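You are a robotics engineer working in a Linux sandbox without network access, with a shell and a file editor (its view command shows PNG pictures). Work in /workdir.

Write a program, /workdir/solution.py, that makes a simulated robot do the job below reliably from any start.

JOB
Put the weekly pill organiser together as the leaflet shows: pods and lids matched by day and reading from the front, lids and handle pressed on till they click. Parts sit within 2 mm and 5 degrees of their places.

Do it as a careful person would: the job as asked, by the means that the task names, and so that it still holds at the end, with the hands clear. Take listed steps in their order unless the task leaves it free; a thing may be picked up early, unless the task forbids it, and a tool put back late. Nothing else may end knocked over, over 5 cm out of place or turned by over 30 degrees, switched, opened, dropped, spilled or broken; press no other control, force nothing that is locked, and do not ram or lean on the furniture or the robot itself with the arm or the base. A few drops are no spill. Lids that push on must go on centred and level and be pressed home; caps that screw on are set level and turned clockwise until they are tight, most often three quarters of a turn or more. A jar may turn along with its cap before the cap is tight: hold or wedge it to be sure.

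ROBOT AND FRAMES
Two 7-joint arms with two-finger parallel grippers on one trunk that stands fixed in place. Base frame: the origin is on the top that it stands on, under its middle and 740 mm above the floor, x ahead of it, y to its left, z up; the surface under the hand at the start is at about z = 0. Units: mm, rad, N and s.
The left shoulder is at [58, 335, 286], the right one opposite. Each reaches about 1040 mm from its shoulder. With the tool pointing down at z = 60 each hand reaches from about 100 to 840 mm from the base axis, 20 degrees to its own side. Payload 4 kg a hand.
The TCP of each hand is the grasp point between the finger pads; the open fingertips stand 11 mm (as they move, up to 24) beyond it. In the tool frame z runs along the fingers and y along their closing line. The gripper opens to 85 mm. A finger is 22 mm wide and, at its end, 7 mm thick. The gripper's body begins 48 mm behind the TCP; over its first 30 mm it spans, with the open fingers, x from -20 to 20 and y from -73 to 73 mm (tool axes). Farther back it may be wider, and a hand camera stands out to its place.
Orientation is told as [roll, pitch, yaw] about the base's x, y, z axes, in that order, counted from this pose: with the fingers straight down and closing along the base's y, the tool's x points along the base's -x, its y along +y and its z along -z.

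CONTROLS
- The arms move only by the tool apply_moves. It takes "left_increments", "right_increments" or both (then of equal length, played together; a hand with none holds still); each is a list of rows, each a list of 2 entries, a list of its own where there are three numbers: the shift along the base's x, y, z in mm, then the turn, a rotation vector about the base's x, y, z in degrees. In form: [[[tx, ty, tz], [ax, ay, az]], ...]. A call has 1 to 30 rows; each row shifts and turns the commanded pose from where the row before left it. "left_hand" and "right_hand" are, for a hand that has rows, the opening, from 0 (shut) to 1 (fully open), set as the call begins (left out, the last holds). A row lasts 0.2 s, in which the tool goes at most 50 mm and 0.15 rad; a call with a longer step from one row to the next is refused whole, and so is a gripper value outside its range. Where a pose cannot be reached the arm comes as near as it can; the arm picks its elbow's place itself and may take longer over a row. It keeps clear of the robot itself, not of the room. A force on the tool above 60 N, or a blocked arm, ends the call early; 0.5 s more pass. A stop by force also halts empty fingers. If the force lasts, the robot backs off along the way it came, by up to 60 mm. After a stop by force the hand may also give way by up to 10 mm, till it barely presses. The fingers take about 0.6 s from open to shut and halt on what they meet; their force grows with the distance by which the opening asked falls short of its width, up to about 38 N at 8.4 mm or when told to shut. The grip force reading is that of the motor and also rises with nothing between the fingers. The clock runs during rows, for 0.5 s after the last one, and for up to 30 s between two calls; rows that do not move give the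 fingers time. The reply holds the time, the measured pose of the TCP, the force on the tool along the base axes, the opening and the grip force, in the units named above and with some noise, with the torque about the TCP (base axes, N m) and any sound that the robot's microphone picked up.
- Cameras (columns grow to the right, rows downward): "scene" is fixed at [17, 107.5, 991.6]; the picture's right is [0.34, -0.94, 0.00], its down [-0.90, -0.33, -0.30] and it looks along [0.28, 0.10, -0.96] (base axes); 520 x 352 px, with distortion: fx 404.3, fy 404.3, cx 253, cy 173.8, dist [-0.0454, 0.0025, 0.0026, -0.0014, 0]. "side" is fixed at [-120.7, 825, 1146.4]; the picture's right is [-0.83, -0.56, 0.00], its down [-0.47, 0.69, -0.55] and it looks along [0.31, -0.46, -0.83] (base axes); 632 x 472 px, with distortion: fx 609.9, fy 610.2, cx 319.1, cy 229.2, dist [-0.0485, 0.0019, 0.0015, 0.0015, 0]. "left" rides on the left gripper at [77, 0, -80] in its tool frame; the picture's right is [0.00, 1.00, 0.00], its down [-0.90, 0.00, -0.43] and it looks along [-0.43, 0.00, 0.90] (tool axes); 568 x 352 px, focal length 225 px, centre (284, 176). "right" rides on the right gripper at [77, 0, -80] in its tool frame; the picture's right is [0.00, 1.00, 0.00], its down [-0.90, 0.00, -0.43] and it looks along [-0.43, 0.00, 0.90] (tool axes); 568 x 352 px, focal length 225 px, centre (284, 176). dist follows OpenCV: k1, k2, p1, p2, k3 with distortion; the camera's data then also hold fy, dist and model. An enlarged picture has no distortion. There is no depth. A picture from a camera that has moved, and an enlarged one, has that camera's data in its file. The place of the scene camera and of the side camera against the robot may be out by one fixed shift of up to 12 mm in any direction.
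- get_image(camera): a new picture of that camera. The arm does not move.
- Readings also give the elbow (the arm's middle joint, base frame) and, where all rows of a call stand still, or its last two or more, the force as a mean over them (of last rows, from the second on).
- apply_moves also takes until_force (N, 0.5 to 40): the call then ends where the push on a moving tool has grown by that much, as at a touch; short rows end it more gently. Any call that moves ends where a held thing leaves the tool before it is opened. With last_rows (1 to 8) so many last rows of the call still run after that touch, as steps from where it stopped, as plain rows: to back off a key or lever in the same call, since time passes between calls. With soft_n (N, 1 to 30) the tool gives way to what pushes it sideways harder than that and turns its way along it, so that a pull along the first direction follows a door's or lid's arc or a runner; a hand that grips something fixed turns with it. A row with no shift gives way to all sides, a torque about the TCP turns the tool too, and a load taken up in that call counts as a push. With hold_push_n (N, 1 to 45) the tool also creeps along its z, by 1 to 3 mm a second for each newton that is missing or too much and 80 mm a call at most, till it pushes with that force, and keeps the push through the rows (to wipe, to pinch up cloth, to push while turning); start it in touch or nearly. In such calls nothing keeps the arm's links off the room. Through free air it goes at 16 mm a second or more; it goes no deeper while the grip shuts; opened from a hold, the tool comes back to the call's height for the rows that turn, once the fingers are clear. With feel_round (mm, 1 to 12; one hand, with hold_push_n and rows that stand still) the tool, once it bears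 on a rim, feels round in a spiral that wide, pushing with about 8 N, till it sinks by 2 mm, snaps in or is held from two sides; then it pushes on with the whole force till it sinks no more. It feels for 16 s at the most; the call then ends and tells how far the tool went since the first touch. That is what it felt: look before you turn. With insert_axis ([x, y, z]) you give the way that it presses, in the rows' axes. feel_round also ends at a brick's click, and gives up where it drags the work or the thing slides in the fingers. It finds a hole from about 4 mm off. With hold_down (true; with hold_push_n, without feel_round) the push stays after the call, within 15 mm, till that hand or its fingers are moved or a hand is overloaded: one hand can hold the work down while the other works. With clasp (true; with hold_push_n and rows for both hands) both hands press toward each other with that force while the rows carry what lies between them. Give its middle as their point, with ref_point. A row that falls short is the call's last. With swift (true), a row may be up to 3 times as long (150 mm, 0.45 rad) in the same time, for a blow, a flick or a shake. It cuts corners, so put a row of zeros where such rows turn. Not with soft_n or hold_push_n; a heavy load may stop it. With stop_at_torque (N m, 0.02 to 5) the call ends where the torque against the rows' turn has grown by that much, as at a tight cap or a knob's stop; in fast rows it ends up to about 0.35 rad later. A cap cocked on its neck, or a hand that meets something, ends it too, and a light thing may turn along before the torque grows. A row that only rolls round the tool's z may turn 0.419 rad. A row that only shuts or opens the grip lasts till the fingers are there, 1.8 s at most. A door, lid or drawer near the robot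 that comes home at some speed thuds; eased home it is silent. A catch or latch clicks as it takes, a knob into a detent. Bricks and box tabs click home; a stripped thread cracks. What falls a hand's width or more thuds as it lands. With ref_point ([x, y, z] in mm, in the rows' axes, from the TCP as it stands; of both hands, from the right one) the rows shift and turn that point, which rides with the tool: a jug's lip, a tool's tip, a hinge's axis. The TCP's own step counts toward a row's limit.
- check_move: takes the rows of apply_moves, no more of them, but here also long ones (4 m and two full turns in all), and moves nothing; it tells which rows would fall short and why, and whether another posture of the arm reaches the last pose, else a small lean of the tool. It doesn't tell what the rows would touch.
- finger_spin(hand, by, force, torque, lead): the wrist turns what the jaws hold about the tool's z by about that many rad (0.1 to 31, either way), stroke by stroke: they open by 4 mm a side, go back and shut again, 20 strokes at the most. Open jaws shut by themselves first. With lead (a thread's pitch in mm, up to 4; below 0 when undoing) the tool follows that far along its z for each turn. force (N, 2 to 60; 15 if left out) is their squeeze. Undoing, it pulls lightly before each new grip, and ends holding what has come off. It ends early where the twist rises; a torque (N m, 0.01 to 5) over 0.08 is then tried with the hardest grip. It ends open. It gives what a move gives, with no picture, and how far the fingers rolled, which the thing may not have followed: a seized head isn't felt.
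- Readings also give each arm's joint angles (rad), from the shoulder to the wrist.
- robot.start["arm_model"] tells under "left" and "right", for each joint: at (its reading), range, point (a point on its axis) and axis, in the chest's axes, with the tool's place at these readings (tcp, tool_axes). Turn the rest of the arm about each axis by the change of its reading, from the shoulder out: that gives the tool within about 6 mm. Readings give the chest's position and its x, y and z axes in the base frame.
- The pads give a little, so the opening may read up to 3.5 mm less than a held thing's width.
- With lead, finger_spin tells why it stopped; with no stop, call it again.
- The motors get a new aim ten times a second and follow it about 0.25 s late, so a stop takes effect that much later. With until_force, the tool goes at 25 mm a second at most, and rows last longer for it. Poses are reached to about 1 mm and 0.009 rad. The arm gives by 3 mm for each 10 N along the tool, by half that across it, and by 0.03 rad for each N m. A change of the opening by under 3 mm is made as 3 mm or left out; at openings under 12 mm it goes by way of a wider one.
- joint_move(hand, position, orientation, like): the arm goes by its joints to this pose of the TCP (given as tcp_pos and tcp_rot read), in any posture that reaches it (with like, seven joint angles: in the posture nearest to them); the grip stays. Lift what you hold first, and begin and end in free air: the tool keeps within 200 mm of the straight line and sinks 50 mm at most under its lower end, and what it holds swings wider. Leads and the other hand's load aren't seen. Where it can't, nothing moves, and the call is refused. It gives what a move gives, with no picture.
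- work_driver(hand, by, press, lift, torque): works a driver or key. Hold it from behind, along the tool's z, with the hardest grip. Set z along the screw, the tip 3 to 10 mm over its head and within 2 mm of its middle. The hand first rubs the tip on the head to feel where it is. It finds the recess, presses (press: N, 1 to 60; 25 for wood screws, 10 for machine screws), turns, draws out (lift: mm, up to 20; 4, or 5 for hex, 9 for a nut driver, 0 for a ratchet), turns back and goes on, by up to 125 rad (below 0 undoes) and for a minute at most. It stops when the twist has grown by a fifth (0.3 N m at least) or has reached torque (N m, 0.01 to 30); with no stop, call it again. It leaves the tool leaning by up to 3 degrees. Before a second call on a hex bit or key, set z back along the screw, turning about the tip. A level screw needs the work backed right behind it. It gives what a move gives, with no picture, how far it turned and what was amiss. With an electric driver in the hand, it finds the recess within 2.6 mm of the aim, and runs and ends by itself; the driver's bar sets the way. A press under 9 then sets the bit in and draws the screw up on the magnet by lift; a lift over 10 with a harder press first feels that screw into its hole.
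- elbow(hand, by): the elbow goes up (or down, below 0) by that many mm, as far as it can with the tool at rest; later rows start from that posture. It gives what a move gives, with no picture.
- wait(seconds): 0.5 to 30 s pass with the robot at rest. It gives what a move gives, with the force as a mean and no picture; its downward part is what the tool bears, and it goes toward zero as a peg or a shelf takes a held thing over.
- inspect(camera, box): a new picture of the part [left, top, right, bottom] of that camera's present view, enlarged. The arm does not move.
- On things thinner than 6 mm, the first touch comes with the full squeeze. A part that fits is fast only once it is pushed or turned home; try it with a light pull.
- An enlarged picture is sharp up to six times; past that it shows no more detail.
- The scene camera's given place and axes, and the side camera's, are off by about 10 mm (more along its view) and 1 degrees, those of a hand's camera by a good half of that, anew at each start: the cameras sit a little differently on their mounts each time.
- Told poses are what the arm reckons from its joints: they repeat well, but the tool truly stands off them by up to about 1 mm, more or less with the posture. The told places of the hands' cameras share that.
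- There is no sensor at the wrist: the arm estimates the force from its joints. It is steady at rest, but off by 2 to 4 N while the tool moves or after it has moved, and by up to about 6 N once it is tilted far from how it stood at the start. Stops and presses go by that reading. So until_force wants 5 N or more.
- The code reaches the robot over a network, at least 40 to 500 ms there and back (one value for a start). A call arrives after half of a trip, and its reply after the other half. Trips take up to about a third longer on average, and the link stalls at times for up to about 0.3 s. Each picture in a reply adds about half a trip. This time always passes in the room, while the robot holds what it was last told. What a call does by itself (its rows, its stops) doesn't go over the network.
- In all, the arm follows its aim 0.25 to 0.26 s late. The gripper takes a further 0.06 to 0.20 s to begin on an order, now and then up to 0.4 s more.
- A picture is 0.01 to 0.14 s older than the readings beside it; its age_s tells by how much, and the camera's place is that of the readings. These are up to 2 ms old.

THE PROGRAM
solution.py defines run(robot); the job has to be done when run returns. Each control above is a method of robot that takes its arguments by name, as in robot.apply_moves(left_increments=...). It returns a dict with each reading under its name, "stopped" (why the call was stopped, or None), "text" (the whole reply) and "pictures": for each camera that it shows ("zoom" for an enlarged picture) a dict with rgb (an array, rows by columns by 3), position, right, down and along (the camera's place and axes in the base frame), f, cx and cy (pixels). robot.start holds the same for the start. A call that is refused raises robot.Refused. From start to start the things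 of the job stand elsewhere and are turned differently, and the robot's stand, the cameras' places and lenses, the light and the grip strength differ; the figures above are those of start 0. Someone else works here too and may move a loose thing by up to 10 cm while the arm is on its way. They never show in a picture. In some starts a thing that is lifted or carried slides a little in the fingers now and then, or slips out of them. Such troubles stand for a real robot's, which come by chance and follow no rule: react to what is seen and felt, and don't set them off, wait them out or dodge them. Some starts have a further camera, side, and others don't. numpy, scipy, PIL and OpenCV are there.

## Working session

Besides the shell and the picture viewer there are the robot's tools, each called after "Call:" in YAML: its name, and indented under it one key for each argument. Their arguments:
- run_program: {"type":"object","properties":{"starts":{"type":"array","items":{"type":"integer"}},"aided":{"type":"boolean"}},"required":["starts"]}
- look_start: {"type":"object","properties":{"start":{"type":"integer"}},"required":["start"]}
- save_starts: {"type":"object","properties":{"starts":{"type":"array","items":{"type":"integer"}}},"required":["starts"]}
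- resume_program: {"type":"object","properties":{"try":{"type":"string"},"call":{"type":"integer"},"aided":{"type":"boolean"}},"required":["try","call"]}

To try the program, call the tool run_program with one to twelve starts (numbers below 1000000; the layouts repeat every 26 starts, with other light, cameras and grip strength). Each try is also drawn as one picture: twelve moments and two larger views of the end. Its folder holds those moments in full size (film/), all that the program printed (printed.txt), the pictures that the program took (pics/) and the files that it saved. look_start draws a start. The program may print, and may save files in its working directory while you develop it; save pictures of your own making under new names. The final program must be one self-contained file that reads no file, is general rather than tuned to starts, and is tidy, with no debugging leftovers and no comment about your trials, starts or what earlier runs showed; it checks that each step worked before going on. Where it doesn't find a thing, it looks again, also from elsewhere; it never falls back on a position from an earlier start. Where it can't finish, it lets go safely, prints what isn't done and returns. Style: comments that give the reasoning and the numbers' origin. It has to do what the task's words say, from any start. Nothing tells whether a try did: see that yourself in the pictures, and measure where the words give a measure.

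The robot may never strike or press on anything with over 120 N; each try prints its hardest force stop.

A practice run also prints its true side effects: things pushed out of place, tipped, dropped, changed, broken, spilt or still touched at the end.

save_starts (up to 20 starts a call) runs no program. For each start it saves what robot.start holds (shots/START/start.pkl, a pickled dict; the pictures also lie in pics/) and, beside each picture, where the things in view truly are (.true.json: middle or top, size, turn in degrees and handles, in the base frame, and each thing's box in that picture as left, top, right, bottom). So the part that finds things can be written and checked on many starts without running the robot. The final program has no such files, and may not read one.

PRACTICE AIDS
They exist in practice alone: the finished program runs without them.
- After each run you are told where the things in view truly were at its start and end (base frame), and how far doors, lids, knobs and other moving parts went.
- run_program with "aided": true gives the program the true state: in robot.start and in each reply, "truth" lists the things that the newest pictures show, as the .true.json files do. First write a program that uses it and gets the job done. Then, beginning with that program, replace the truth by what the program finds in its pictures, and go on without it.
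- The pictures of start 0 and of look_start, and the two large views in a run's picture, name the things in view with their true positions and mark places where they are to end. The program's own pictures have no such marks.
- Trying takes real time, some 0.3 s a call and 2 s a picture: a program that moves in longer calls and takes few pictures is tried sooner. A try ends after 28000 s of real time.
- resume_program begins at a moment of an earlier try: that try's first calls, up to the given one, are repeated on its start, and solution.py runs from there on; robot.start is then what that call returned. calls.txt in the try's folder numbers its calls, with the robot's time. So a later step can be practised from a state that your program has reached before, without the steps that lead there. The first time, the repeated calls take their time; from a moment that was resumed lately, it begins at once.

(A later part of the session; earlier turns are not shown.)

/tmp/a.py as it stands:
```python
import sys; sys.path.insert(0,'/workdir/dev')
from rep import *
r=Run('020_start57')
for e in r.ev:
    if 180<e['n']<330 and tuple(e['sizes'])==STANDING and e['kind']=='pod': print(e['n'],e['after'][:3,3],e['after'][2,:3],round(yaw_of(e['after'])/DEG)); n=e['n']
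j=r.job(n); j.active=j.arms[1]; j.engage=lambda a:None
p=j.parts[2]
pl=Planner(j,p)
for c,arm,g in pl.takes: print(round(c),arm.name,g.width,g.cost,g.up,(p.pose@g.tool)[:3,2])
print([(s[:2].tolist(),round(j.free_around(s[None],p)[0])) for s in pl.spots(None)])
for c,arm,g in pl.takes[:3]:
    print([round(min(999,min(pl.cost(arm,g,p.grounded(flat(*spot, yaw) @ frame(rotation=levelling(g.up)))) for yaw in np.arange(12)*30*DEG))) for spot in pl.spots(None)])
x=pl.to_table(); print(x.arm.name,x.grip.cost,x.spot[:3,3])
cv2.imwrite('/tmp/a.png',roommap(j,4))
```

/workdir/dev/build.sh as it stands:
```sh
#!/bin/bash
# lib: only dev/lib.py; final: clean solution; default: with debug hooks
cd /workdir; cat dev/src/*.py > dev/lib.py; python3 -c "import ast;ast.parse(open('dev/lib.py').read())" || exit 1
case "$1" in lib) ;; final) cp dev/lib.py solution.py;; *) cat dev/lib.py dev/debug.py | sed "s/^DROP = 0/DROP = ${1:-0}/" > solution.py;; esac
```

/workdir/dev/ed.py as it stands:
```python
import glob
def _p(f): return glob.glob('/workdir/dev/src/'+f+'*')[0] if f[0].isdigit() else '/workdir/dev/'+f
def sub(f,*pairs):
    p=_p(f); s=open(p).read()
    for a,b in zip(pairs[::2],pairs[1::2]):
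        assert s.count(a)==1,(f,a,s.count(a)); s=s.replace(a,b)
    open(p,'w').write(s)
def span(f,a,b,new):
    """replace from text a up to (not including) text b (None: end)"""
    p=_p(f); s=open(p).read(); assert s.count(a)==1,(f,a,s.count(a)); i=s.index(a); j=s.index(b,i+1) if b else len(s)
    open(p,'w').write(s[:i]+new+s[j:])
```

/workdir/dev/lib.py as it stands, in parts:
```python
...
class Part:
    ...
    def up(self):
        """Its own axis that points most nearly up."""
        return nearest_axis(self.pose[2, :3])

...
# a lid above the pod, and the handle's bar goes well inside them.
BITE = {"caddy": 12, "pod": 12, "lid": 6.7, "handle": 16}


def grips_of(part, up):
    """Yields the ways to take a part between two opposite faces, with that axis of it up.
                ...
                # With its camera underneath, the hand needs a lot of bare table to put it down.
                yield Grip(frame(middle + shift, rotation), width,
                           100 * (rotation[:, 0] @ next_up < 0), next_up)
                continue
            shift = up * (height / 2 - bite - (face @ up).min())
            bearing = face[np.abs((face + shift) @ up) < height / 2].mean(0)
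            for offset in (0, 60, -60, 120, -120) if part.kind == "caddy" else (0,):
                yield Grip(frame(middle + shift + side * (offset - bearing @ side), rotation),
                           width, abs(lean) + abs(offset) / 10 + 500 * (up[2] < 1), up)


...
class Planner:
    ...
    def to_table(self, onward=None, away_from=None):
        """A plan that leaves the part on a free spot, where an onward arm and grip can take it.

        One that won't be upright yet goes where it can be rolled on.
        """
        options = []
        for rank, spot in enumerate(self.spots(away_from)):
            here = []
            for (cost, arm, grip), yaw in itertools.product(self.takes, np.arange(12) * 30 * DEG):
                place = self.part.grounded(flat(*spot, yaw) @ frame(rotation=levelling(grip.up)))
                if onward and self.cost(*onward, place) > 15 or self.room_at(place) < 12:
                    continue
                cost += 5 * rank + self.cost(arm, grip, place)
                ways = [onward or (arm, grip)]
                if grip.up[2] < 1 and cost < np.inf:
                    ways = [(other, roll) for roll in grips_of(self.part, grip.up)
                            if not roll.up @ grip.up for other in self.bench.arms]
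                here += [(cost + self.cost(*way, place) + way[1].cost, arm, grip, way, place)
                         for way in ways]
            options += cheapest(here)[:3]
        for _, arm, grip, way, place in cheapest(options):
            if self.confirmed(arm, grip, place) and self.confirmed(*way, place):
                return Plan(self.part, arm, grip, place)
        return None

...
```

```bash
cd /workdir/dev; cat src/70_job.py
```

```text
# -------------------------------------------------------------------- the job

# Where each hand looks from (y to its own side): first, and when something is missing.
SURVEY = ((220, 570), (540, 400), (560, 80), (230, 130))
FURTHER = ((400, -100), (100, 80), (520, 250), (420, 650), (50, 620))
SURE = 0.6  # the agreement from which a fit counts; wrong places reach about 0.5
# Stopped this high above its seat, a part stands on the rim; inside it stops at 0 to 1.5 mm.
RIM = {"pod": 5, "lid": 2.8, "handle": 6}
PRESS = {"pod": 10, "lid": 28, "handle": 38}  # push fits take up to 24 N


class Job(Bench):
    """Finds the parts and puts them together."""

    surveyed = False

    def tour(self, spots):
        """Yields pictures from high above these spots, by either hand."""
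        for arm in list(self.arms):
            self.engage(arm)
            for x, y in spots:
                if self.station(arm, x, arm.side * y):
                    yield arm.look()

    def survey(self):
        """Maps the table, calibrates the hand cameras and finds the parts."""
        overhead = Camera()
        views = [arm.first_view for arm in self.arms]
        # Uncalibrated, the scene camera may be 30 mm off on the table, a hand's 15 mm.
        self.room.carve(View(self.robot.start["pictures"]["scene"], overhead), 12)
        for view in views:
            self.room.carve(view, 8)
        self.room.explain(trunk_distance, 35)
        for spots in (SURVEY, FURTHER):
            for view in self.tour(spots):
                views.append(view)
                self.room.carve(view, 8)
            for arm in self.arms:
                calibrate(arm.camera, views, self.caddy)
            if self.caddy.local is not None:
                break
        else:
            raise Trouble("the caddy is nowhere to be seen")
        for arm in list(self.arms):
            views += self.circle_caddy(arm, (190, 140, 190))
            self.room.carve(View(self.robot.get_image(camera="scene")["pictures"]["scene"],
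                                 overhead), 12)
            if calibrate(arm.camera, views, self.caddy) < 2:
                raise Trouble(f"the {arm.name} camera can't be calibrated on the caddy")
        for view in views:
            self.room.carve(view)
        self.room.explain(self.caddy.distance)
        for part in self.parts[-1:] + self.parts[:-1]:  # tall things first: they hide low ones
            self.find(part, views[2:])
        for part in self.parts[-1:] + self.parts[:-1]:
            if part.in_doubt:
                self.seek(part)
        any(self.gauge(arm, self.parts[-1]) for arm in list(self.arms))
        for arm in list(self.arms):  # with the handle's place known, the hands may come lower
            calibrate(arm.camera, views + self.circle_caddy(arm, (75, 75, 75)), self.caddy)
        self.surveyed = True

    def circle_caddy(self, arm, heights):
        """Pictures of the caddy with the hand turned in different directions.

        The camera's mounting error turns with the hand and the caddy doesn't.
        """
        views = []

        def new(view):
            return all(gap(view.told, other.told)[1] > 80 * DEG for other in views)

        labels = apply(self.caddy.pose, [label.mean(0) for label in LABELS[2:5]])
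        for height in heights:
            if self.face(arm, labels, height, new, self.caddy):
                views.append(arm.look())
        return views

    def find(self, part, views):
        """Searches whole pictures for a part that is the right way up on the table."""
        finder = {"caddy": find_caddy, "handle": find_handle}.get(part.kind, find_coloured)
        return self.adopt(part, finder(part, views, self.things(part)))

    def adopt(self, part, places):
        """Settles on the best of a part's possible places, if any is good enough."""
        # Of things that look alike, the one nearest to the work is the part.
        near = self.caddy.pose if part.local is None else part.pose
        places = cheapest((gap(pose, near)[0] / 1200 - agreement, pose)
                          for agreement, pose in places if agreement > SURE)
        if places:
            part.pose, part.in_doubt = places[0][1], False
            self.room.explain(part.distance)
        return bool(places)

    def track(self, part, views, sizes=STANDING, reach=4):
        """Refines a part's pose if the pictures show it about there; gives the agreement, or 0."""
        before = part.pose
        if part.carrier is None and part.lies_flat:
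            part.pose = part.grounded(before)
        shaded = part.carrier is not None  # pads and neighbours spoil some of its edges
        agreement = fit(part, views, self.things(), sizes, reach)
        if agreement > SURE - 0.05 - 0.1 * shaded:
            return agreement
        part.pose = before
        return 0

    def gauge(self, arm, handle):
        """Measures a standing handle by its ends, from above its middle; tells whether it could.

        From afar the ends blur into the legs, and one end alone reads up to 3 mm off.
        """
        def amidships(view):
            return abs(apply(inverse(handle.pose), view.eye)[0]) < 70

        for height in (170, 210) if handle.stands else ():
            ends = apply(handle.pose, [(-142, 0, 60), (142, 0, 60)])
            if not self.face(arm, ends + 10 * Z, height, amidships, handle):
                break
            views = [arm.look(end + corners(box(35, 30, 0))) for end in ends]
            if not self.track(handle, views, SIDEWAYS, 8):
                break
            low, high = (bar_end(handle, view, side) for view, side in zip(views, (-1, 1)))
            if abs(high - low - 282) < 7:  # its rounded ends read 1 mm short each
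                handle.pose = handle.pose @ flat((low + high) / 2, 0)
                handle.was_read = True
                return True
        return False

    def search(self, part):
        """Yields pictures from where the hand is, round a part's last place, then all over."""
        yield self.active.look()
        eyes = []
        for height in (200, 260, 260) * (part.local is not None):
            over = part.surroundings(0) * (1, 1, 0) + 50 * Z  # above the lids, which would hide it
            if arm := self.face_anew(over, height, eyes, part, apart=130):
                yield arm.look()
        yield from self.tour(SURVEY + FURTHER)

    def seek(self, part):
        """Finds a part anew. One that has been seen before may have fallen since."""
        views, tried = [], []
        for view in self.search(part):
            views = views[-3:] + [view]
            if part.local is None or part.kind == "caddy":
                found = self.find(part, [view])
            elif len(views) < 3:
                continue
            elif part.kind == "handle":
                found = self.find(part, views)
            else:
                found = self.examine(part, views, tried)
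            if found:
                return
        raise Trouble(f"the {part.name} is nowhere to be seen")

    def examine(self, part, views, tried):
        """Looks from all sides at the likeliest spot not yet tried for a pod or lid."""
        others = [thing.hollowed() for thing in self.things(part)]
        points = grid(*[np.arange(-304, 305, 8)] * 2, (8, 20, 34, 48)).reshape(-1, 3)
        nearness = 1 / (1 + (np.linalg.norm(points, axis=1) / 150) ** 2)
        points += part.centre * (1, 1, 0)
        shares = stray_share(part, views, others, points) * (self.free_around(points, part) > 3)
        for spot in tried:
            shares[np.linalg.norm(points - spot, axis=1) < 55] = 0
        if shares.max() < 0.15 or len(tried) >= 5:
            return False
        tried.append(spot := points[(shares * nearness ** 2).argmax()])

        def aslant(view):
            return 0.6 < unit(view.eye - spot)[2] < 0.88

        eyes, close = [], []
        for _ in range(4):
            if arm := self.face_anew(spot[None] + 5 * Z, 130, eyes, part, aslant, 150):
                close.append(arm.look(spot + corners(box(45, 45, 20))))
        if len(close) < 2:
            return False
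        points = spot + grid(*[np.arange(-24, 25, 4)] * 3).reshape(-1, 3)
        shares = stray_share(part, close, others, points) * (self.free_around(points, part) > 3)
        return self.adopt(part, [find_fallen(part, points[shares.argmax()], close, others)])

    def face_anew(self, points, height, eyes, part, wanted=lambda view: True, apart=90):
        """Takes either camera to a place apart from the eyes so far; returns its arm."""
        def good(view):
            sight = np.linspace(points.mean(0), view.eye, 12)[3:]
            return (wanted(view) and all(np.linalg.norm(view.eye - eye) > apart for eye in eyes)
                    and self.room.distance(sight).min() > 10)

        for arm in list(self.arms):
            if self.face(arm, points, height, good, part):
                eyes.append(arm.view_from(arm.pose).eye)
                return arm
        return None

    def notice(self, view):
        """Notes the loose parts that a picture no longer shows in their places."""
        for part in self.things(self.caddy):
            if (part.carrier is None and gap(view.pose, part.pose)[0] < 400
                    and view.sees(part.surroundings(0), self.things(part)).sum() > 3
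                    and self.room.distance(np.linspace(part.centre, view.eye, 20)).min() > 10
                    and not colour_matches(part, [view], self.things())):
                part.lose()

    def locate_caddy(self, view):
        """Measures the caddy afresh: it is loose, and each arm sees it a little elsewhere."""
        if not (self.track(self.caddy, [view]) or self.find(self.caddy, [view])):
            self.caddy.lose()
            raise Trouble("the caddy is no longer where it was")

    def read(self, part):
        """Looks closely at a pod or lid and turns its pose so that the front is right."""
        def shows_print(view):
            toward = unit(apply(inverse(part.pose), view.eye))
            return abs(toward[1]) > 0.4 if part.kind == "pod" else toward[2] > 0.75

        eyes, misses = [], 0
        while len(eyes) < 5 and misses < 2:
            points = apply(part.pose, grid([-14, 0, 14], [-26, 26], [16]).reshape(-1, 3))
            if not (arm := self.face_anew(points, 170, eyes, part, shows_print)):
                break
            if part.carrier:
                self.locate_caddy(arm.look())
            view = arm.look(part.surroundings(12))
            if not self.track(part, [view]) or detail_on_top(part, [view], self.things()) < PLAIN:
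                misses += 1
            elif vote := front_vote(part, view, self.things()):
                if vote < 0:
                    part.pose = part.pose @ HALF_TURN
                part.was_read = True
                return True
        return False

    def take(self, arm, part, grip):
        """Grips a part, with a last look just before the fingers go down."""
        def give_up(why):
            part.lose()
            raise Trouble(why)

        self.engage(arm)
        arm.set_opening(grip.width + grip.room)
        sizes = STANDING
        if part.kind == "handle" and self.gauge(arm, part):
            sizes = SIDEWAYS
        elif part.kind == "handle" and part.was_read:
            give_up("the handle's ends are no longer where they were")
        planned = part.pose
        way = way_in(planned @ grip.tool)
        self.travel(arm, shifted(planned @ grip.tool, way * APPROACH))
        self.notice(view := arm.look())
        if part.in_doubt or not self.track(part, [view], sizes) or gap(part.pose, planned)[0] > 8:
            give_up(f"the {part.name} is no longer where it was")
        if part.lies_flat:
            part.pose = part.grounded(part.pose)
        goal = part.pose @ grip.tool
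        slow_from = APPROACH if part.up[2] < 1 else BITE[part.kind] + 8
        arm.follow([shifted(goal, way * slow_from)], step=12)
        if arm.lower(goal) > 2.5:
            give_up("the fingers met something on their way down")
        arm.set_opening(0)
        if abs(arm.opening - grip.width) > 4:
            give_up(f"the fingers shut to {arm.opening:.0f} mm on the {part.name}")
        part.hand_to(arm)
        arm.load, arm.span = part, arm.opening
        # The pads have centred and squared it.
        rotation, pinched = grip.tool[:3, :3].T, apply(grip.tool, PADS)
        rotation = turn(np.cross(rotation @ nearest_axis(rotation[1]), Y)) @ rotation
        part.local = frame(apply(part.local, pinched) * (1, 0, 1), rotation) @ frame(-pinched)

    def measure_load(self, arm, view):
        """Fits the load's pose in the fingers; tells whether it could."""
        part, taken, fits = arm.load, arm.load.pose, []
        # It stays put or slides down under its weight; anything else has to fit clearly better.
        for sag, sizes in ((0, SLID), (4, SLID), (8, SLID), (2, TWISTED)):
            part.pose = shifted(taken, -sag * Z)
            if agreement := self.track(part, [view], sizes):
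                fits.append((0.06 * len(fits) - agreement, part.pose))
        part.pose = cheapest(fits)[0][1] if fits else taken
        # One picture tells depth and pitch to 0.7 mm and 1 degree: less well than the grip does.
        sunk, pitched = abs((part.pose - taken)[2, 3]), gap(taken, part.pose)[1]
        if sunk < (4 if part.kind == "handle" else 2) and pitched < 2.5 * DEG:
            part.pose = taken
            self.track(part, [view], GRIPPED)
        return bool(fits)

    def release(self, arm, carrier):
        part, arm.load = arm.load, None
        part.hand_to(carrier)
        arm.set_opening(arm.opening + FINGER_ROOM)
        arm.back_off(-APPROACH * arm.aim[:3, 2])

    def set_down(self, arm, spot):
        """Puts the load on the table, which it finds by touch."""
        part = arm.load
        self.travel(arm, shifted(spot @ inverse(part.local), Z * APPROACH))
        measured = self.measure_load(arm, arm.look(part.surroundings(8)))
        goal = spot @ inverse(part.local)
        arm.follow([shifted(goal, Z * (15 if measured else APPROACH))], step=12)
        left = arm.lower(shifted(goal, -5 * Z)) - 5
        self.release(arm, None)
        part.pose = part.grounded(part.pose)
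        if left > 4 or not measured:
            part.lose()

    def line_up(self, arm):
        """Holds the load over its place, measures both and returns the tool's pose at the seat."""
        part = arm.load
        pod = self.parts[part.day] if part.kind == "lid" else None

        def goal():
            seat = self.caddy.pose @ part.seat
            if pod:  # it has a little play in its bay
                seat = flat(*pod.centre[:2], seat[2, 3], yaw_of(pod.pose))
            return seat @ inverse(part.local)

        for _ in range(4):
            expected = goal()
            aside = -20 * unit(expected[:3, 0] * (1, 1, 0)) * bool(pod)  # to uncover the pod
            self.travel(arm, shifted(expected, Z * APPROACH + aside))
            whole = close = arm.look()
            if part.day is not None:
                close = arm.look(np.concatenate([p.surroundings(6) for p in (part, pod) if p]))
            if not self.measure_load(arm, close):
                raise Trouble(f"the {part.name} has shifted in the fingers")
            if pod and front_vote(part, close, self.things()) < 0:
                part.was_read = False
                raise Trouble(f"the {part.name} is held back to front")
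            self.locate_caddy(whole)
            if pod:
                pod.local = pod.seat
                self.track(pod, [close], (1, 1, 0, 0, 0, 0.02))
            if gap(expected, goal())[0] < 5 and gap(expected, goal())[1] < 4 * DEG:
                return goal()
        raise Trouble(f"the {part.name} can't be lined up with its place")

    def insert(self, arm):
        """Lowers the load into its place and presses it home."""
        part, snaps = arm.load, arm.snaps

        def above():
            return arm.pose[2, 3] - goal[2, 3]

        def home():
            return above() < 3 if part.kind == "pod" else arm.snaps > snaps

        # No picture shows whether the handle has slid lengthwise; its slots catch it from 2 mm.
        for slid in (0, 4, -4, 8, -8) if part.kind == "handle" else (0, 0, 0):
            goal = shifted(self.line_up(arm), slid * self.caddy.pose[:3, 0])
            arm.follow([shifted(goal, Z * APPROACH)],
                       [shifted(goal, Z * (12 if part.kind == "lid" else 22))], step=12)
            arm.lower(shifted(goal, -3 * Z))
            # A light push takes it off a chamfer; on the rim the hand has to feel round.
            # The full force waits till it is in: before that it would twist it in the pads.
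            for feel in (False, True, False):
                if home():
                    break
                if feel:
                    arm.press(min(PRESS[part.kind], 18), feel_round=3)
                else:
                    arm.press(PRESS[part.kind if above() < RIM[part.kind] else "pod"])
            if home():
                held_at = arm.pose
                self.release(arm, self.caddy)
                if part.kind != "pod":
                    self.secure(arm, part, held_at, home)
                return
            too_deep = above() < -8
            arm.back_off(Z * APPROACH, 20)
            if too_deep and part.kind == "lid":
                self.parts[part.day].lose()
                raise Trouble(f"there is no pod under the {part.name}")
        raise Trouble(f"the {part.name} doesn't go in")

    def secure(self, arm, part, held_at, home):
        """Presses a part again, with shut fingers, if it has popped out on being let go."""
        for _ in range(2):
            if not home():
                arm.set_opening(0)
                arm.follow([shifted(held_at, Z * 30)])
                arm.lower(held_at)
                arm.press(PRESS[part.kind])
                arm.back_off(Z * APPROACH, 10)
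        if not home():
            part.lose()
            raise Trouble(f"the {part.name} doesn't stay on")

    def check_pod(self, pod):
        """A pod doesn't click: looks whether it stays in its bay and reads from the front."""
        pod.local = pod.seat
        if not (seen := self.read(pod)):  # something may hide both its ends
            self.face(self.active, pod.centre[None] + 16 * Z, 150)
            self.locate_caddy(view := self.active.look())
            seen = self.track(pod, [view])
        distance, angle = gap(pod.local, pod.seat)
        if not seen or distance > 3 or angle > 5 * DEG:
            pod.lose()
            raise Trouble(f"the {pod.name} doesn't sit right")
        pod.local = pod.seat

    def next_plan(self, part):
        """The next carry that brings a part nearer to its seat."""
        planner = Planner(self, part)
        if not part.stands:
            plan = planner.to_table()
        elif part.day is not None and not (part.was_read or self.read(part)):
            handle = self.parts[-1]
            if box_distance(handle.bounds, apply(inverse(handle.pose), part.centre)) > 25:
                part.lose()
                raise Trouble(f"the {part.name}'s print can't be read")
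            plan = Planner(self, handle).to_table(None, part.centre)  # it stands over the print
        elif not (plan := planner.to_seat()) and not planner.seat_is_open():
            plan = planner.to_clear(planner.seat) or Planner(self, self.caddy).to_slide(
                lambda pose: self.free_around(apply(pose @ part.seat, [130 * Z]))[0])
        plan = plan or planner.to_clear(part.pose)
        if not plan:
            raise Trouble(f"no grip on the {part.name} is free")
        return plan

    def advance(self, part):
        """Takes the next step for a part's sake: a search, a carry or a check."""
        if not self.surveyed:
            self.survey()
        for lost in [self.caddy] + self.parts:
            if lost.in_doubt:
                self.seek(lost)
        if part.carrier is not self.caddy:
            self.carry(*self.next_plan(part))
        if part.carrier is self.caddy:
            if part.kind == "pod":
                self.check_pod(part)
            part.done = True

    def carry(self, part, arm, grip, spot):
        """Brings a part to a spot on the table or to its seat. The caddy is slid, not lifted."""
        self.take(arm, part, grip)
        if part is self.caddy:
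            arm.follow([shifted(spot @ inverse(part.local), Z)], step=5)
            self.release(arm, None)
            return
        arm.back_off(way_in(arm.aim) * APPROACH, 20)
        if spot is None:
            self.insert(arm)
        else:
            self.set_down(arm, spot)

    def to_do(self):
        return [part for part in self.parts if not part.done]

    def assemble(self):
        """Puts the parts in, in the leaflet's order, and starts over on one that goes wrong."""
        tally = Counter()
        while self.to_do():
            part = self.to_do()[0]
            tally[part] += 1
            if tally[part] > 20:
                raise Trouble(f"the {part.name} gets no nearer to its place")
            try:
                self.advance(part)
            except (Trouble, self.robot.Refused) as trouble:
                print(f"{part.name}: {trouble}")
                self.let_go(self.active)
                tally[part, str(trouble)] += 1
                if tally[part, str(trouble)] > 3:
                    raise

    def let_go(self, arm):
        """Leaves the hand empty and in free air, whatever went wrong."""
        with suppress(Trouble):
            if arm.load and arm.load is not self.caddy:
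                if plan := Planner(self, arm.load).to_table():
                    self.set_down(arm, plan.spot)
        if part := arm.load:
            arm.load = None
            part.lose()
        if part or arm.pose[2, 3] < 100:
            arm.set_opening(arm.opening + FINGER_ROOM)
            arm.back_off(Z * APPROACH)


def run(robot):
    job = Job(robot)
    try:
        job.assemble()
        print("The organiser is together.")
    except (Trouble, robot.Refused) as trouble:
        print(f"Stopped: {trouble}. Not in place:", ", ".join(part.name for part in job.to_do()))
    with suppress(Trouble, robot.Refused):
        job.park(job.active)
```

```bash
cd /workdir/dev; cat src/10_base.py src/20_parts.py
```

```text
"""Puts the weekly pill organiser together: pods, then lids, then the handle.

The hand cameras survey the table and are calibrated on the caddy. Each part is
found by its colour and shape, its front is read from its print, and its pose is
fitted to its edges. Just before it goes in, the part and its place are measured
in one picture, so that what is left of the camera's and the arm's errors
cancels. Depth and a last picture tell that a pod is home; lids and handle click.

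Units are mm, rad and N. A pose is a 4 x 4 matrix in the base frame.
"""
import copy
import itertools
import re
from collections import Counter, namedtuple
from contextlib import suppress
from functools import cached_property, lru_cache

import cv2
import numpy as np
from scipy import ndimage
from scipy.spatial.transform import Rotation

DEG = np.pi / 180
X, Y, Z = np.eye(3)


class Trouble(Exception):
    """A step did not work; the message says what was seen or felt."""


class FellShort(Trouble):
    """An arm ended its move early so as to keep clear of the robot itself."""


# ------------------------------------------------------------------ geometry

def unit(v):
    return v / np.maximum(np.linalg.norm(v, axis=-1, keepdims=True), 1e-9)


def wrap(angle):
    return (angle + np.pi) % (2 * np.pi) - np.pi


def turn(rotvec):
    return cv2.Rodrigues(np.array(rotvec, float))[0]


def rotvec_of(matrix):
    return Rotation.from_matrix(matrix[:3, :3]).as_rotvec()


def frame(position=(0, 0, 0), rotation=np.eye(3)):
    pose = np.eye(4)
    pose[:3, :3], pose[:3, 3] = rotation, position
    return pose


def flat(x, y, z=0.0, yaw=0.0):
    return frame((x, y, z), turn(yaw * Z))


HALF_TURN = flat(0, 0, 0, np.pi)


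def inverse(pose):
    return frame(-pose[:3, :3].T @ pose[:3, 3], pose[:3, :3].T)


def apply(pose, points):
    return np.asarray(points) @ pose[:3, :3].T + pose[:3, 3]


def shifted(pose, by):
    return frame(pose[:3, 3] + by, pose[:3, :3])


def yaw_of(pose):
    return np.arctan2(pose[1, 0], pose[0, 0])


def nearest_axis(v):
    return np.sign(v) * (np.arange(3) == np.abs(v).argmax())


def levelling(up):
    """The least rotation that takes a direction straight up."""
    axis = np.cross(up, Z)
    return turn(unit(axis if axis.any() else Y) * np.arctan2(np.linalg.norm(axis), up[2]))


def gap(a, b):
    """The distance and the angle between two poses."""
    return np.linalg.norm(a[:3, 3] - b[:3, 3]), np.linalg.norm(rotvec_of(inverse(a) @ b))


def cheapest(options):
    """The options that aren't ruled out, by their cost, which comes first in each."""
    return sorted((option for option in options if option[0] < np.inf), key=lambda o: o[0])


def grid(*axes):
    """All combinations of the axes' values, with the coordinates last."""
    return np.stack(np.meshgrid(*axes, indexing="ij"), -1).astype(float)


def box(x, y, z):
    """A box as its low and high corner; a single number is a half width."""
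    return np.array([(-s, s) if np.isscalar(s) else sorted(s) for s in (x, y, z)], float).T


def corners(block):
    return grid(*block.T).reshape(-1, 3)


def box_distance(block, points):
    """Distance of points from a box, negative inside it."""
    out = np.maximum(block[0] - points, points - block[1])
    return np.linalg.norm(np.maximum(out, 0), axis=-1) + np.minimum(out.max(-1), 0)


def skin(blocks, spacing):
    """Points all over the faces of boxes."""
    points = []
    for block in blocks:
        counts = np.ceil(np.ptp(block, axis=0) / spacing).astype(int) + 1
        cloud = grid(*map(np.linspace, block[0], block[1], counts)).reshape(-1, 3)
        points.append(cloud[box_distance(block, cloud) > -0.01])
    return np.concatenate(points)


def first_hit(pose, blocks, eye, points, grow=0.0):
    """Where the rays from the eye meet the boxes: 1 at the point, inf if never."""
    back = inverse(pose)
    start = apply(back, eye)
    rays = apply(back, points) - start
    rays[rays == 0] = 1e-9
    nearest = np.full(len(rays), np.inf)
    for low, high in blocks:
        a, b = (low - grow - start) / rays, (high + grow - start) / rays
        enter, leave = np.minimum(a, b).max(1), np.maximum(a, b).min(1)
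        nearest = np.where((enter < leave) & (leave > 0), np.minimum(nearest, enter), nearest)
    return nearest


# -------------------------------------------------------------------- shapes

DAYS = ("MON", "TUE", "WED", "THU", "FRI", "SAT", "SUN")
# The leaflet's day colours, red to pink: hue, and the least saturation left under glare.
HUES = np.array([0, 25, 53, 125, 215, 264, 339]) * DEG
HUE_SPREAD = np.array([11, 13, 15, 22, 20, 24, 11]) * DEG
PALEST = np.array([0.14, 0.18, 0.13, 0.12, 0.12, 0.08, 0.055])
HANDLE_GREY = -0.019 - 0.017j  # a little bluer than the caddy's white

# The parts as boxes, from the middle of the underside. Their front faces -y.
SHAPES = {
    "caddy": [box(148, 36, (0, 17))],
    "pod": [box(16, 25, (0, 28))],
    "lid": [box(16, 25, (5, 13)), box(13, 22, (0, 5))],
    "handle": [box(142, 10, (56, 64)), box((134, 142), 10, (0, 56)),
               box((-142, -134), 10, (0, 56))],
}
# The hollow ones as floor and walls: a part that falls may land inside them.
WALLS = {
    "caddy": [box(148, 36, (0, 5)), box(148, (-36, -20), (0, 17)), box(148, (32, 36), (0, 17)),
              box((-148, -125), 36, (0, 17)), box((125, 148), 36, (0, 17)),
              *(box((x - 1, x + 1), 36, (0, 17)) for x in range(-90, 91, 36))],
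    "pod": [box(16, 25, (0, 2)), box(16, (-25, -23), (0, 28)), box(16, (23, 25), (0, 28)),
            box((-16, -14), 25, (0, 28)), box((14, 16), 25, (0, 28))],
}
EDGE_RADIUS = {"caddy": 1, "pod": 1, "lid": 1, "handle": 3}
BAY_PITCH, BAY_Y = 36, 6
SEAT_HEIGHT = {"pod": 5, "lid": 28, "handle": 5}  # of the underside, in the caddy
LABELS = [box(15.9, (-33.2, -21.55), (17, 17)) + X * BAY_PITCH * (day - 3) for day in range(7)]
POD_MOUTH = box(13.7, 22.7, (27.5, 27.5))

# The robot's own fixed parts: the arms' columns; the camera stand's foot, post, plate and pole.
TRUNK = [box((14, 106), (284, 376), (0, 340)), box((14, 106), (-376, -284), (0, 340)),
         box(47, 47, (0, 35)), box(25, 25, (35, 85)), box(80, 25, (85, 115)),
         box((-110, 20), 25, (115, 400))]


def tip_reach(opening):
    """How far the fingertips stand beyond the TCP: they swing forward as they shut."""
    return np.interp(opening, [20, 50, 62, 85], [24, 21, 19, 13.5])


def finger_boxes(opening):
    """The two pads, pad holders and links, and the linkage behind them, in the tool's frame."""
    half, tip = opening / 2, tip_reach(opening)
    return [box(width, (side * half, side * (half + thick)), (tip - back, tip - front))
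            for width, thick, back, front in ((11, 7.5, 7, 0), (11, 14, 36, 7), (18, 27, 70, 36))
            for side in (1, -1)] + [box(20, 64 + opening / 9, (-100, -48))]


WRIST = box(46, 46, (-300, -72))  # round, and the gripper's body with it
HAND_CAMERA = box((55, 102), 24, (-120, -72))


@lru_cache
def edges_of(kind):
    """Points along a shape's edges, each with the normals of the two faces that meet there."""
    rows = []
    for block in SHAPES[kind]:
        middle, half = block.mean(0), np.ptp(block, axis=0) / 2
        for along, a, b in ((X, Y, Z), (Y, X, Z), (Z, X, Y)):
            reach = half @ along - 2.5
            steps = np.linspace(-reach, reach, min(int(reach / (3 if along[2] else 1.3)), 48))
            rows += [(middle + half * (first + second) + s * along, first, second)
                     for first in (a, -a) for second in (b, -b) for s in steps]
    return np.array(rows).transpose(1, 0, 2)


@lru_cache
def marks_of(kind):
    """Points round the darker patches on a shape's top, with the direction into the patch."""
    rows = []
    for patch in {"caddy": LABELS, "pod": [POD_MOUTH]}.get(kind, []):
        middle, half = patch.mean(0), np.ptp(patch, axis=0) / 2
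        for along, out in ((X, Y), (X, -Y), (Y, X), (Y, -X)):
            rows += [(middle + half * (out + s * along), -out) for s in np.linspace(-0.7, 0.7, 7)]
    return np.reshape(rows, (-1, 2, 3)).transpose(1, 0, 2)


class Part:
    """A part of the organiser. Its pose rides with its carrier: a hand, the caddy or none."""

    def __init__(self, kind, day=None):
        self.kind, self.day = kind, day
        self.name = kind if day is None else f"{DAYS[day]} {kind}"
        self.boxes = SHAPES[kind]
        self.bounds = np.array([np.min(self.boxes, (0, 1)), np.max(self.boxes, (0, 1))])
        self.middle = self.bounds.mean(0)
        self.seat = flat(0 if day is None else BAY_PITCH * (day - 3), BAY_Y,
                         SEAT_HEIGHT.get(kind, 0))
        self.carrier = None
        self.local = None
        self.in_doubt = True  # it has to be looked for
        self.was_read = False  # a close look has told its front, or the handle's ends
        self.done = False  # it is known to sit in its place

    @property
    def pose(self):
        return self.carrier.pose @ self.local if self.carrier else self.local

    @pose.setter
    def pose(self, pose):
        self.local = inverse(self.carrier.pose) @ pose if self.carrier else pose

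    @property
    def centre(self):
        return apply(self.pose, self.middle)

    @property
    def up(self):
        """Its own axis that points most nearly up."""
        return nearest_axis(self.pose[2, :3])

    @property
    def lies_flat(self):
        distance, angle = gap(self.pose, self.grounded(self.pose))
        return distance < 3 and angle < 1 * DEG

    @property
    def stands(self):
        return self.lies_flat and self.up[2] == 1

    def grounded(self, pose):
        """The nearest pose in which it lies flat on the table."""
        rotation = levelling(pose[:3, :3] @ nearest_axis(pose[2, :3])) @ pose[:3, :3]
        pose = frame(apply(pose, self.middle) - rotation @ self.middle, rotation)
        return shifted(pose, -Z * apply(pose, corners(self.bounds))[:, 2].min())

    def surroundings(self, margin):
        """The corners of a box that holds it with a margin."""
        return apply(self.pose, corners(self.bounds + [[-margin], [margin]]))

    def hollowed(self):
        shell = copy.copy(self)
        shell.boxes = WALLS.get(self.kind, self.boxes)
        return shell

    def lose(self):
        self.hand_to(None)
        self.in_doubt, self.was_read, self.done = True, False, False

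    def hand_to(self, carrier):
        pose = self.pose
        self.carrier = carrier
        self.pose = pose

    def distance(self, points):
        local = apply(inverse(self.pose), points)
        return np.min([box_distance(block, local) for block in self.boxes], 0)

    def outline(self, eye):
        """The sharp edges seen from the eye, in the part's frame.

        Gives points, tangents, outward normals and whether the edge is a ridge: a step
        from the lit top to a darker face of the part itself.
        """
        pose = self.pose
        eye, up = apply(inverse(pose), eye), pose[2, :3]
        points, first, second = edges_of(self.kind)
        rays, corner, tangents = eye - points, first + second, np.cross(first, second)
        faces = ((rays * first).sum(1) > 0).astype(int) + ((rays * second).sum(1) > 0)
        ridge = (faces == 2) & (corner @ up > 0.7) & (self.kind != "lid")
        outward = unit(np.cross(tangents, rays))
        side = corner - (corner @ up)[:, None] * up
        outward = np.where(ridge[:, None], unit(side + 0.3 * up),
                           outward * np.sign((outward * corner).sum(1))[:, None])
        shown = first_hit(np.eye(4), self.boxes, eye, points + 0.3 * corner) > 1
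        points = points + EDGE_RADIUS[self.kind] * (outward - corner)
        outward[ridge] = side[ridge]
        # A wall fades into its own shadow where it stands on something.
        shown &= ((faces == 1) | ridge) & (apply(pose, points)[:, 2] > 3)
        if self.kind == "handle":  # its sides are too dark to have a colour
            shown &= corner @ up > 0.7
        if self.kind == "lid" and up[2] > 0.7:  # its plug is lost in its shadow
            shown &= points[:, 2] > 4
        rows = [points[shown], tangents[shown], outward[shown], ridge[shown]]
        if up[2] > 0.7:
            points, inward = marks_of(self.kind)
            marks = points, np.cross(inward, Z), inward, np.ones(len(points), bool)
            rows = [np.concatenate(pair) for pair in zip(rows, marks)]
        return rows
```

```bash
cd /workdir/dev; cat > /tmp/e.py <<'E'
from ed import *
sub('65','''                    ways = [(other, roll) for roll in grips_of(self.part, grip.up)
                            if not roll.up @ grip.up for other in self.bench.arms]
''','''                    ways = [(other, roll) for roll in grips_of(self.part, grip.up)
                            if not roll.up @ grip.up for other in self.bench.arms]
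                    if grip.cost < NO_ROLL:  # a roll is progress even if a plain carry must follow
                        ways.append((arm, grip._replace(cost=100)))
''','''width, abs(lean) + abs(offset) / 10 + 500 * (up[2] < 1), up)''','''width, abs(lean) + abs(offset) / 10 + NO_ROLL * (up[2] < 1), up)''',
'''BITE = {"caddy": 12, "pod": 12, "lid": 6.7, "handle": 16}
''','''BITE = {"caddy": 12, "pod": 12, "lid": 6.7, "handle": 16}
NO_ROLL = 500  # the cost of a grip that leaves a fallen part lying as it does: a last resort
''')
E
PYTHONPATH=. python3 /tmp/e.py; ./build.sh lib; python3 /tmp/a.py; awk 'length>100' src/*.py
```

```text
207 [197.15 -54.27  45.36] [-0. -0. -1.] 100
229 [119.72  60.36  28.37] [-0.  0. -1.] 60
257 [120.38  74.04  28.47] [-0.  0. -1.] 60
284 [120.11  75.16  28.22] [-0. -0. -1.] 60
310 [119.6   74.43  28.28] [-0.  0. -1.] 59
40 right 50.0 0 [ 1. -0. -0.] [-0.35 -0.61 -0.71]
65 right 50.0 50 [ 1. -0. -0.] [-0.35 -0.61 -0.71]
250 right 50.0 500.0 [-0. -0. -1.] [-0. -0. -1.]
256 right 50.0 512.0 [-0. -0. -1.] [-0.1  -0.18 -0.98]
261 left 50.0 500.0 [-0. -0. -1.] [-0. -0. -1.]
[([120.0, 75.0], 84), ([120.0, 15.0], 71), ([90.0, 150.0], 123), ([120.0, -45.0], 70), ([345.0, 30.0], 73), ([345.0, 90.0], 66), ([330.0, -30.0], 65), ([60.0, 75.0], 46)]
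[20, 23, 18, 999, 19, 17, 21, 25]
[22, 25, 19, 999, 21, 19, 22, 26]
[0, 999, 0, 999, 0, 0, 0, 999]
right 0 [120.  75.  16.]
```

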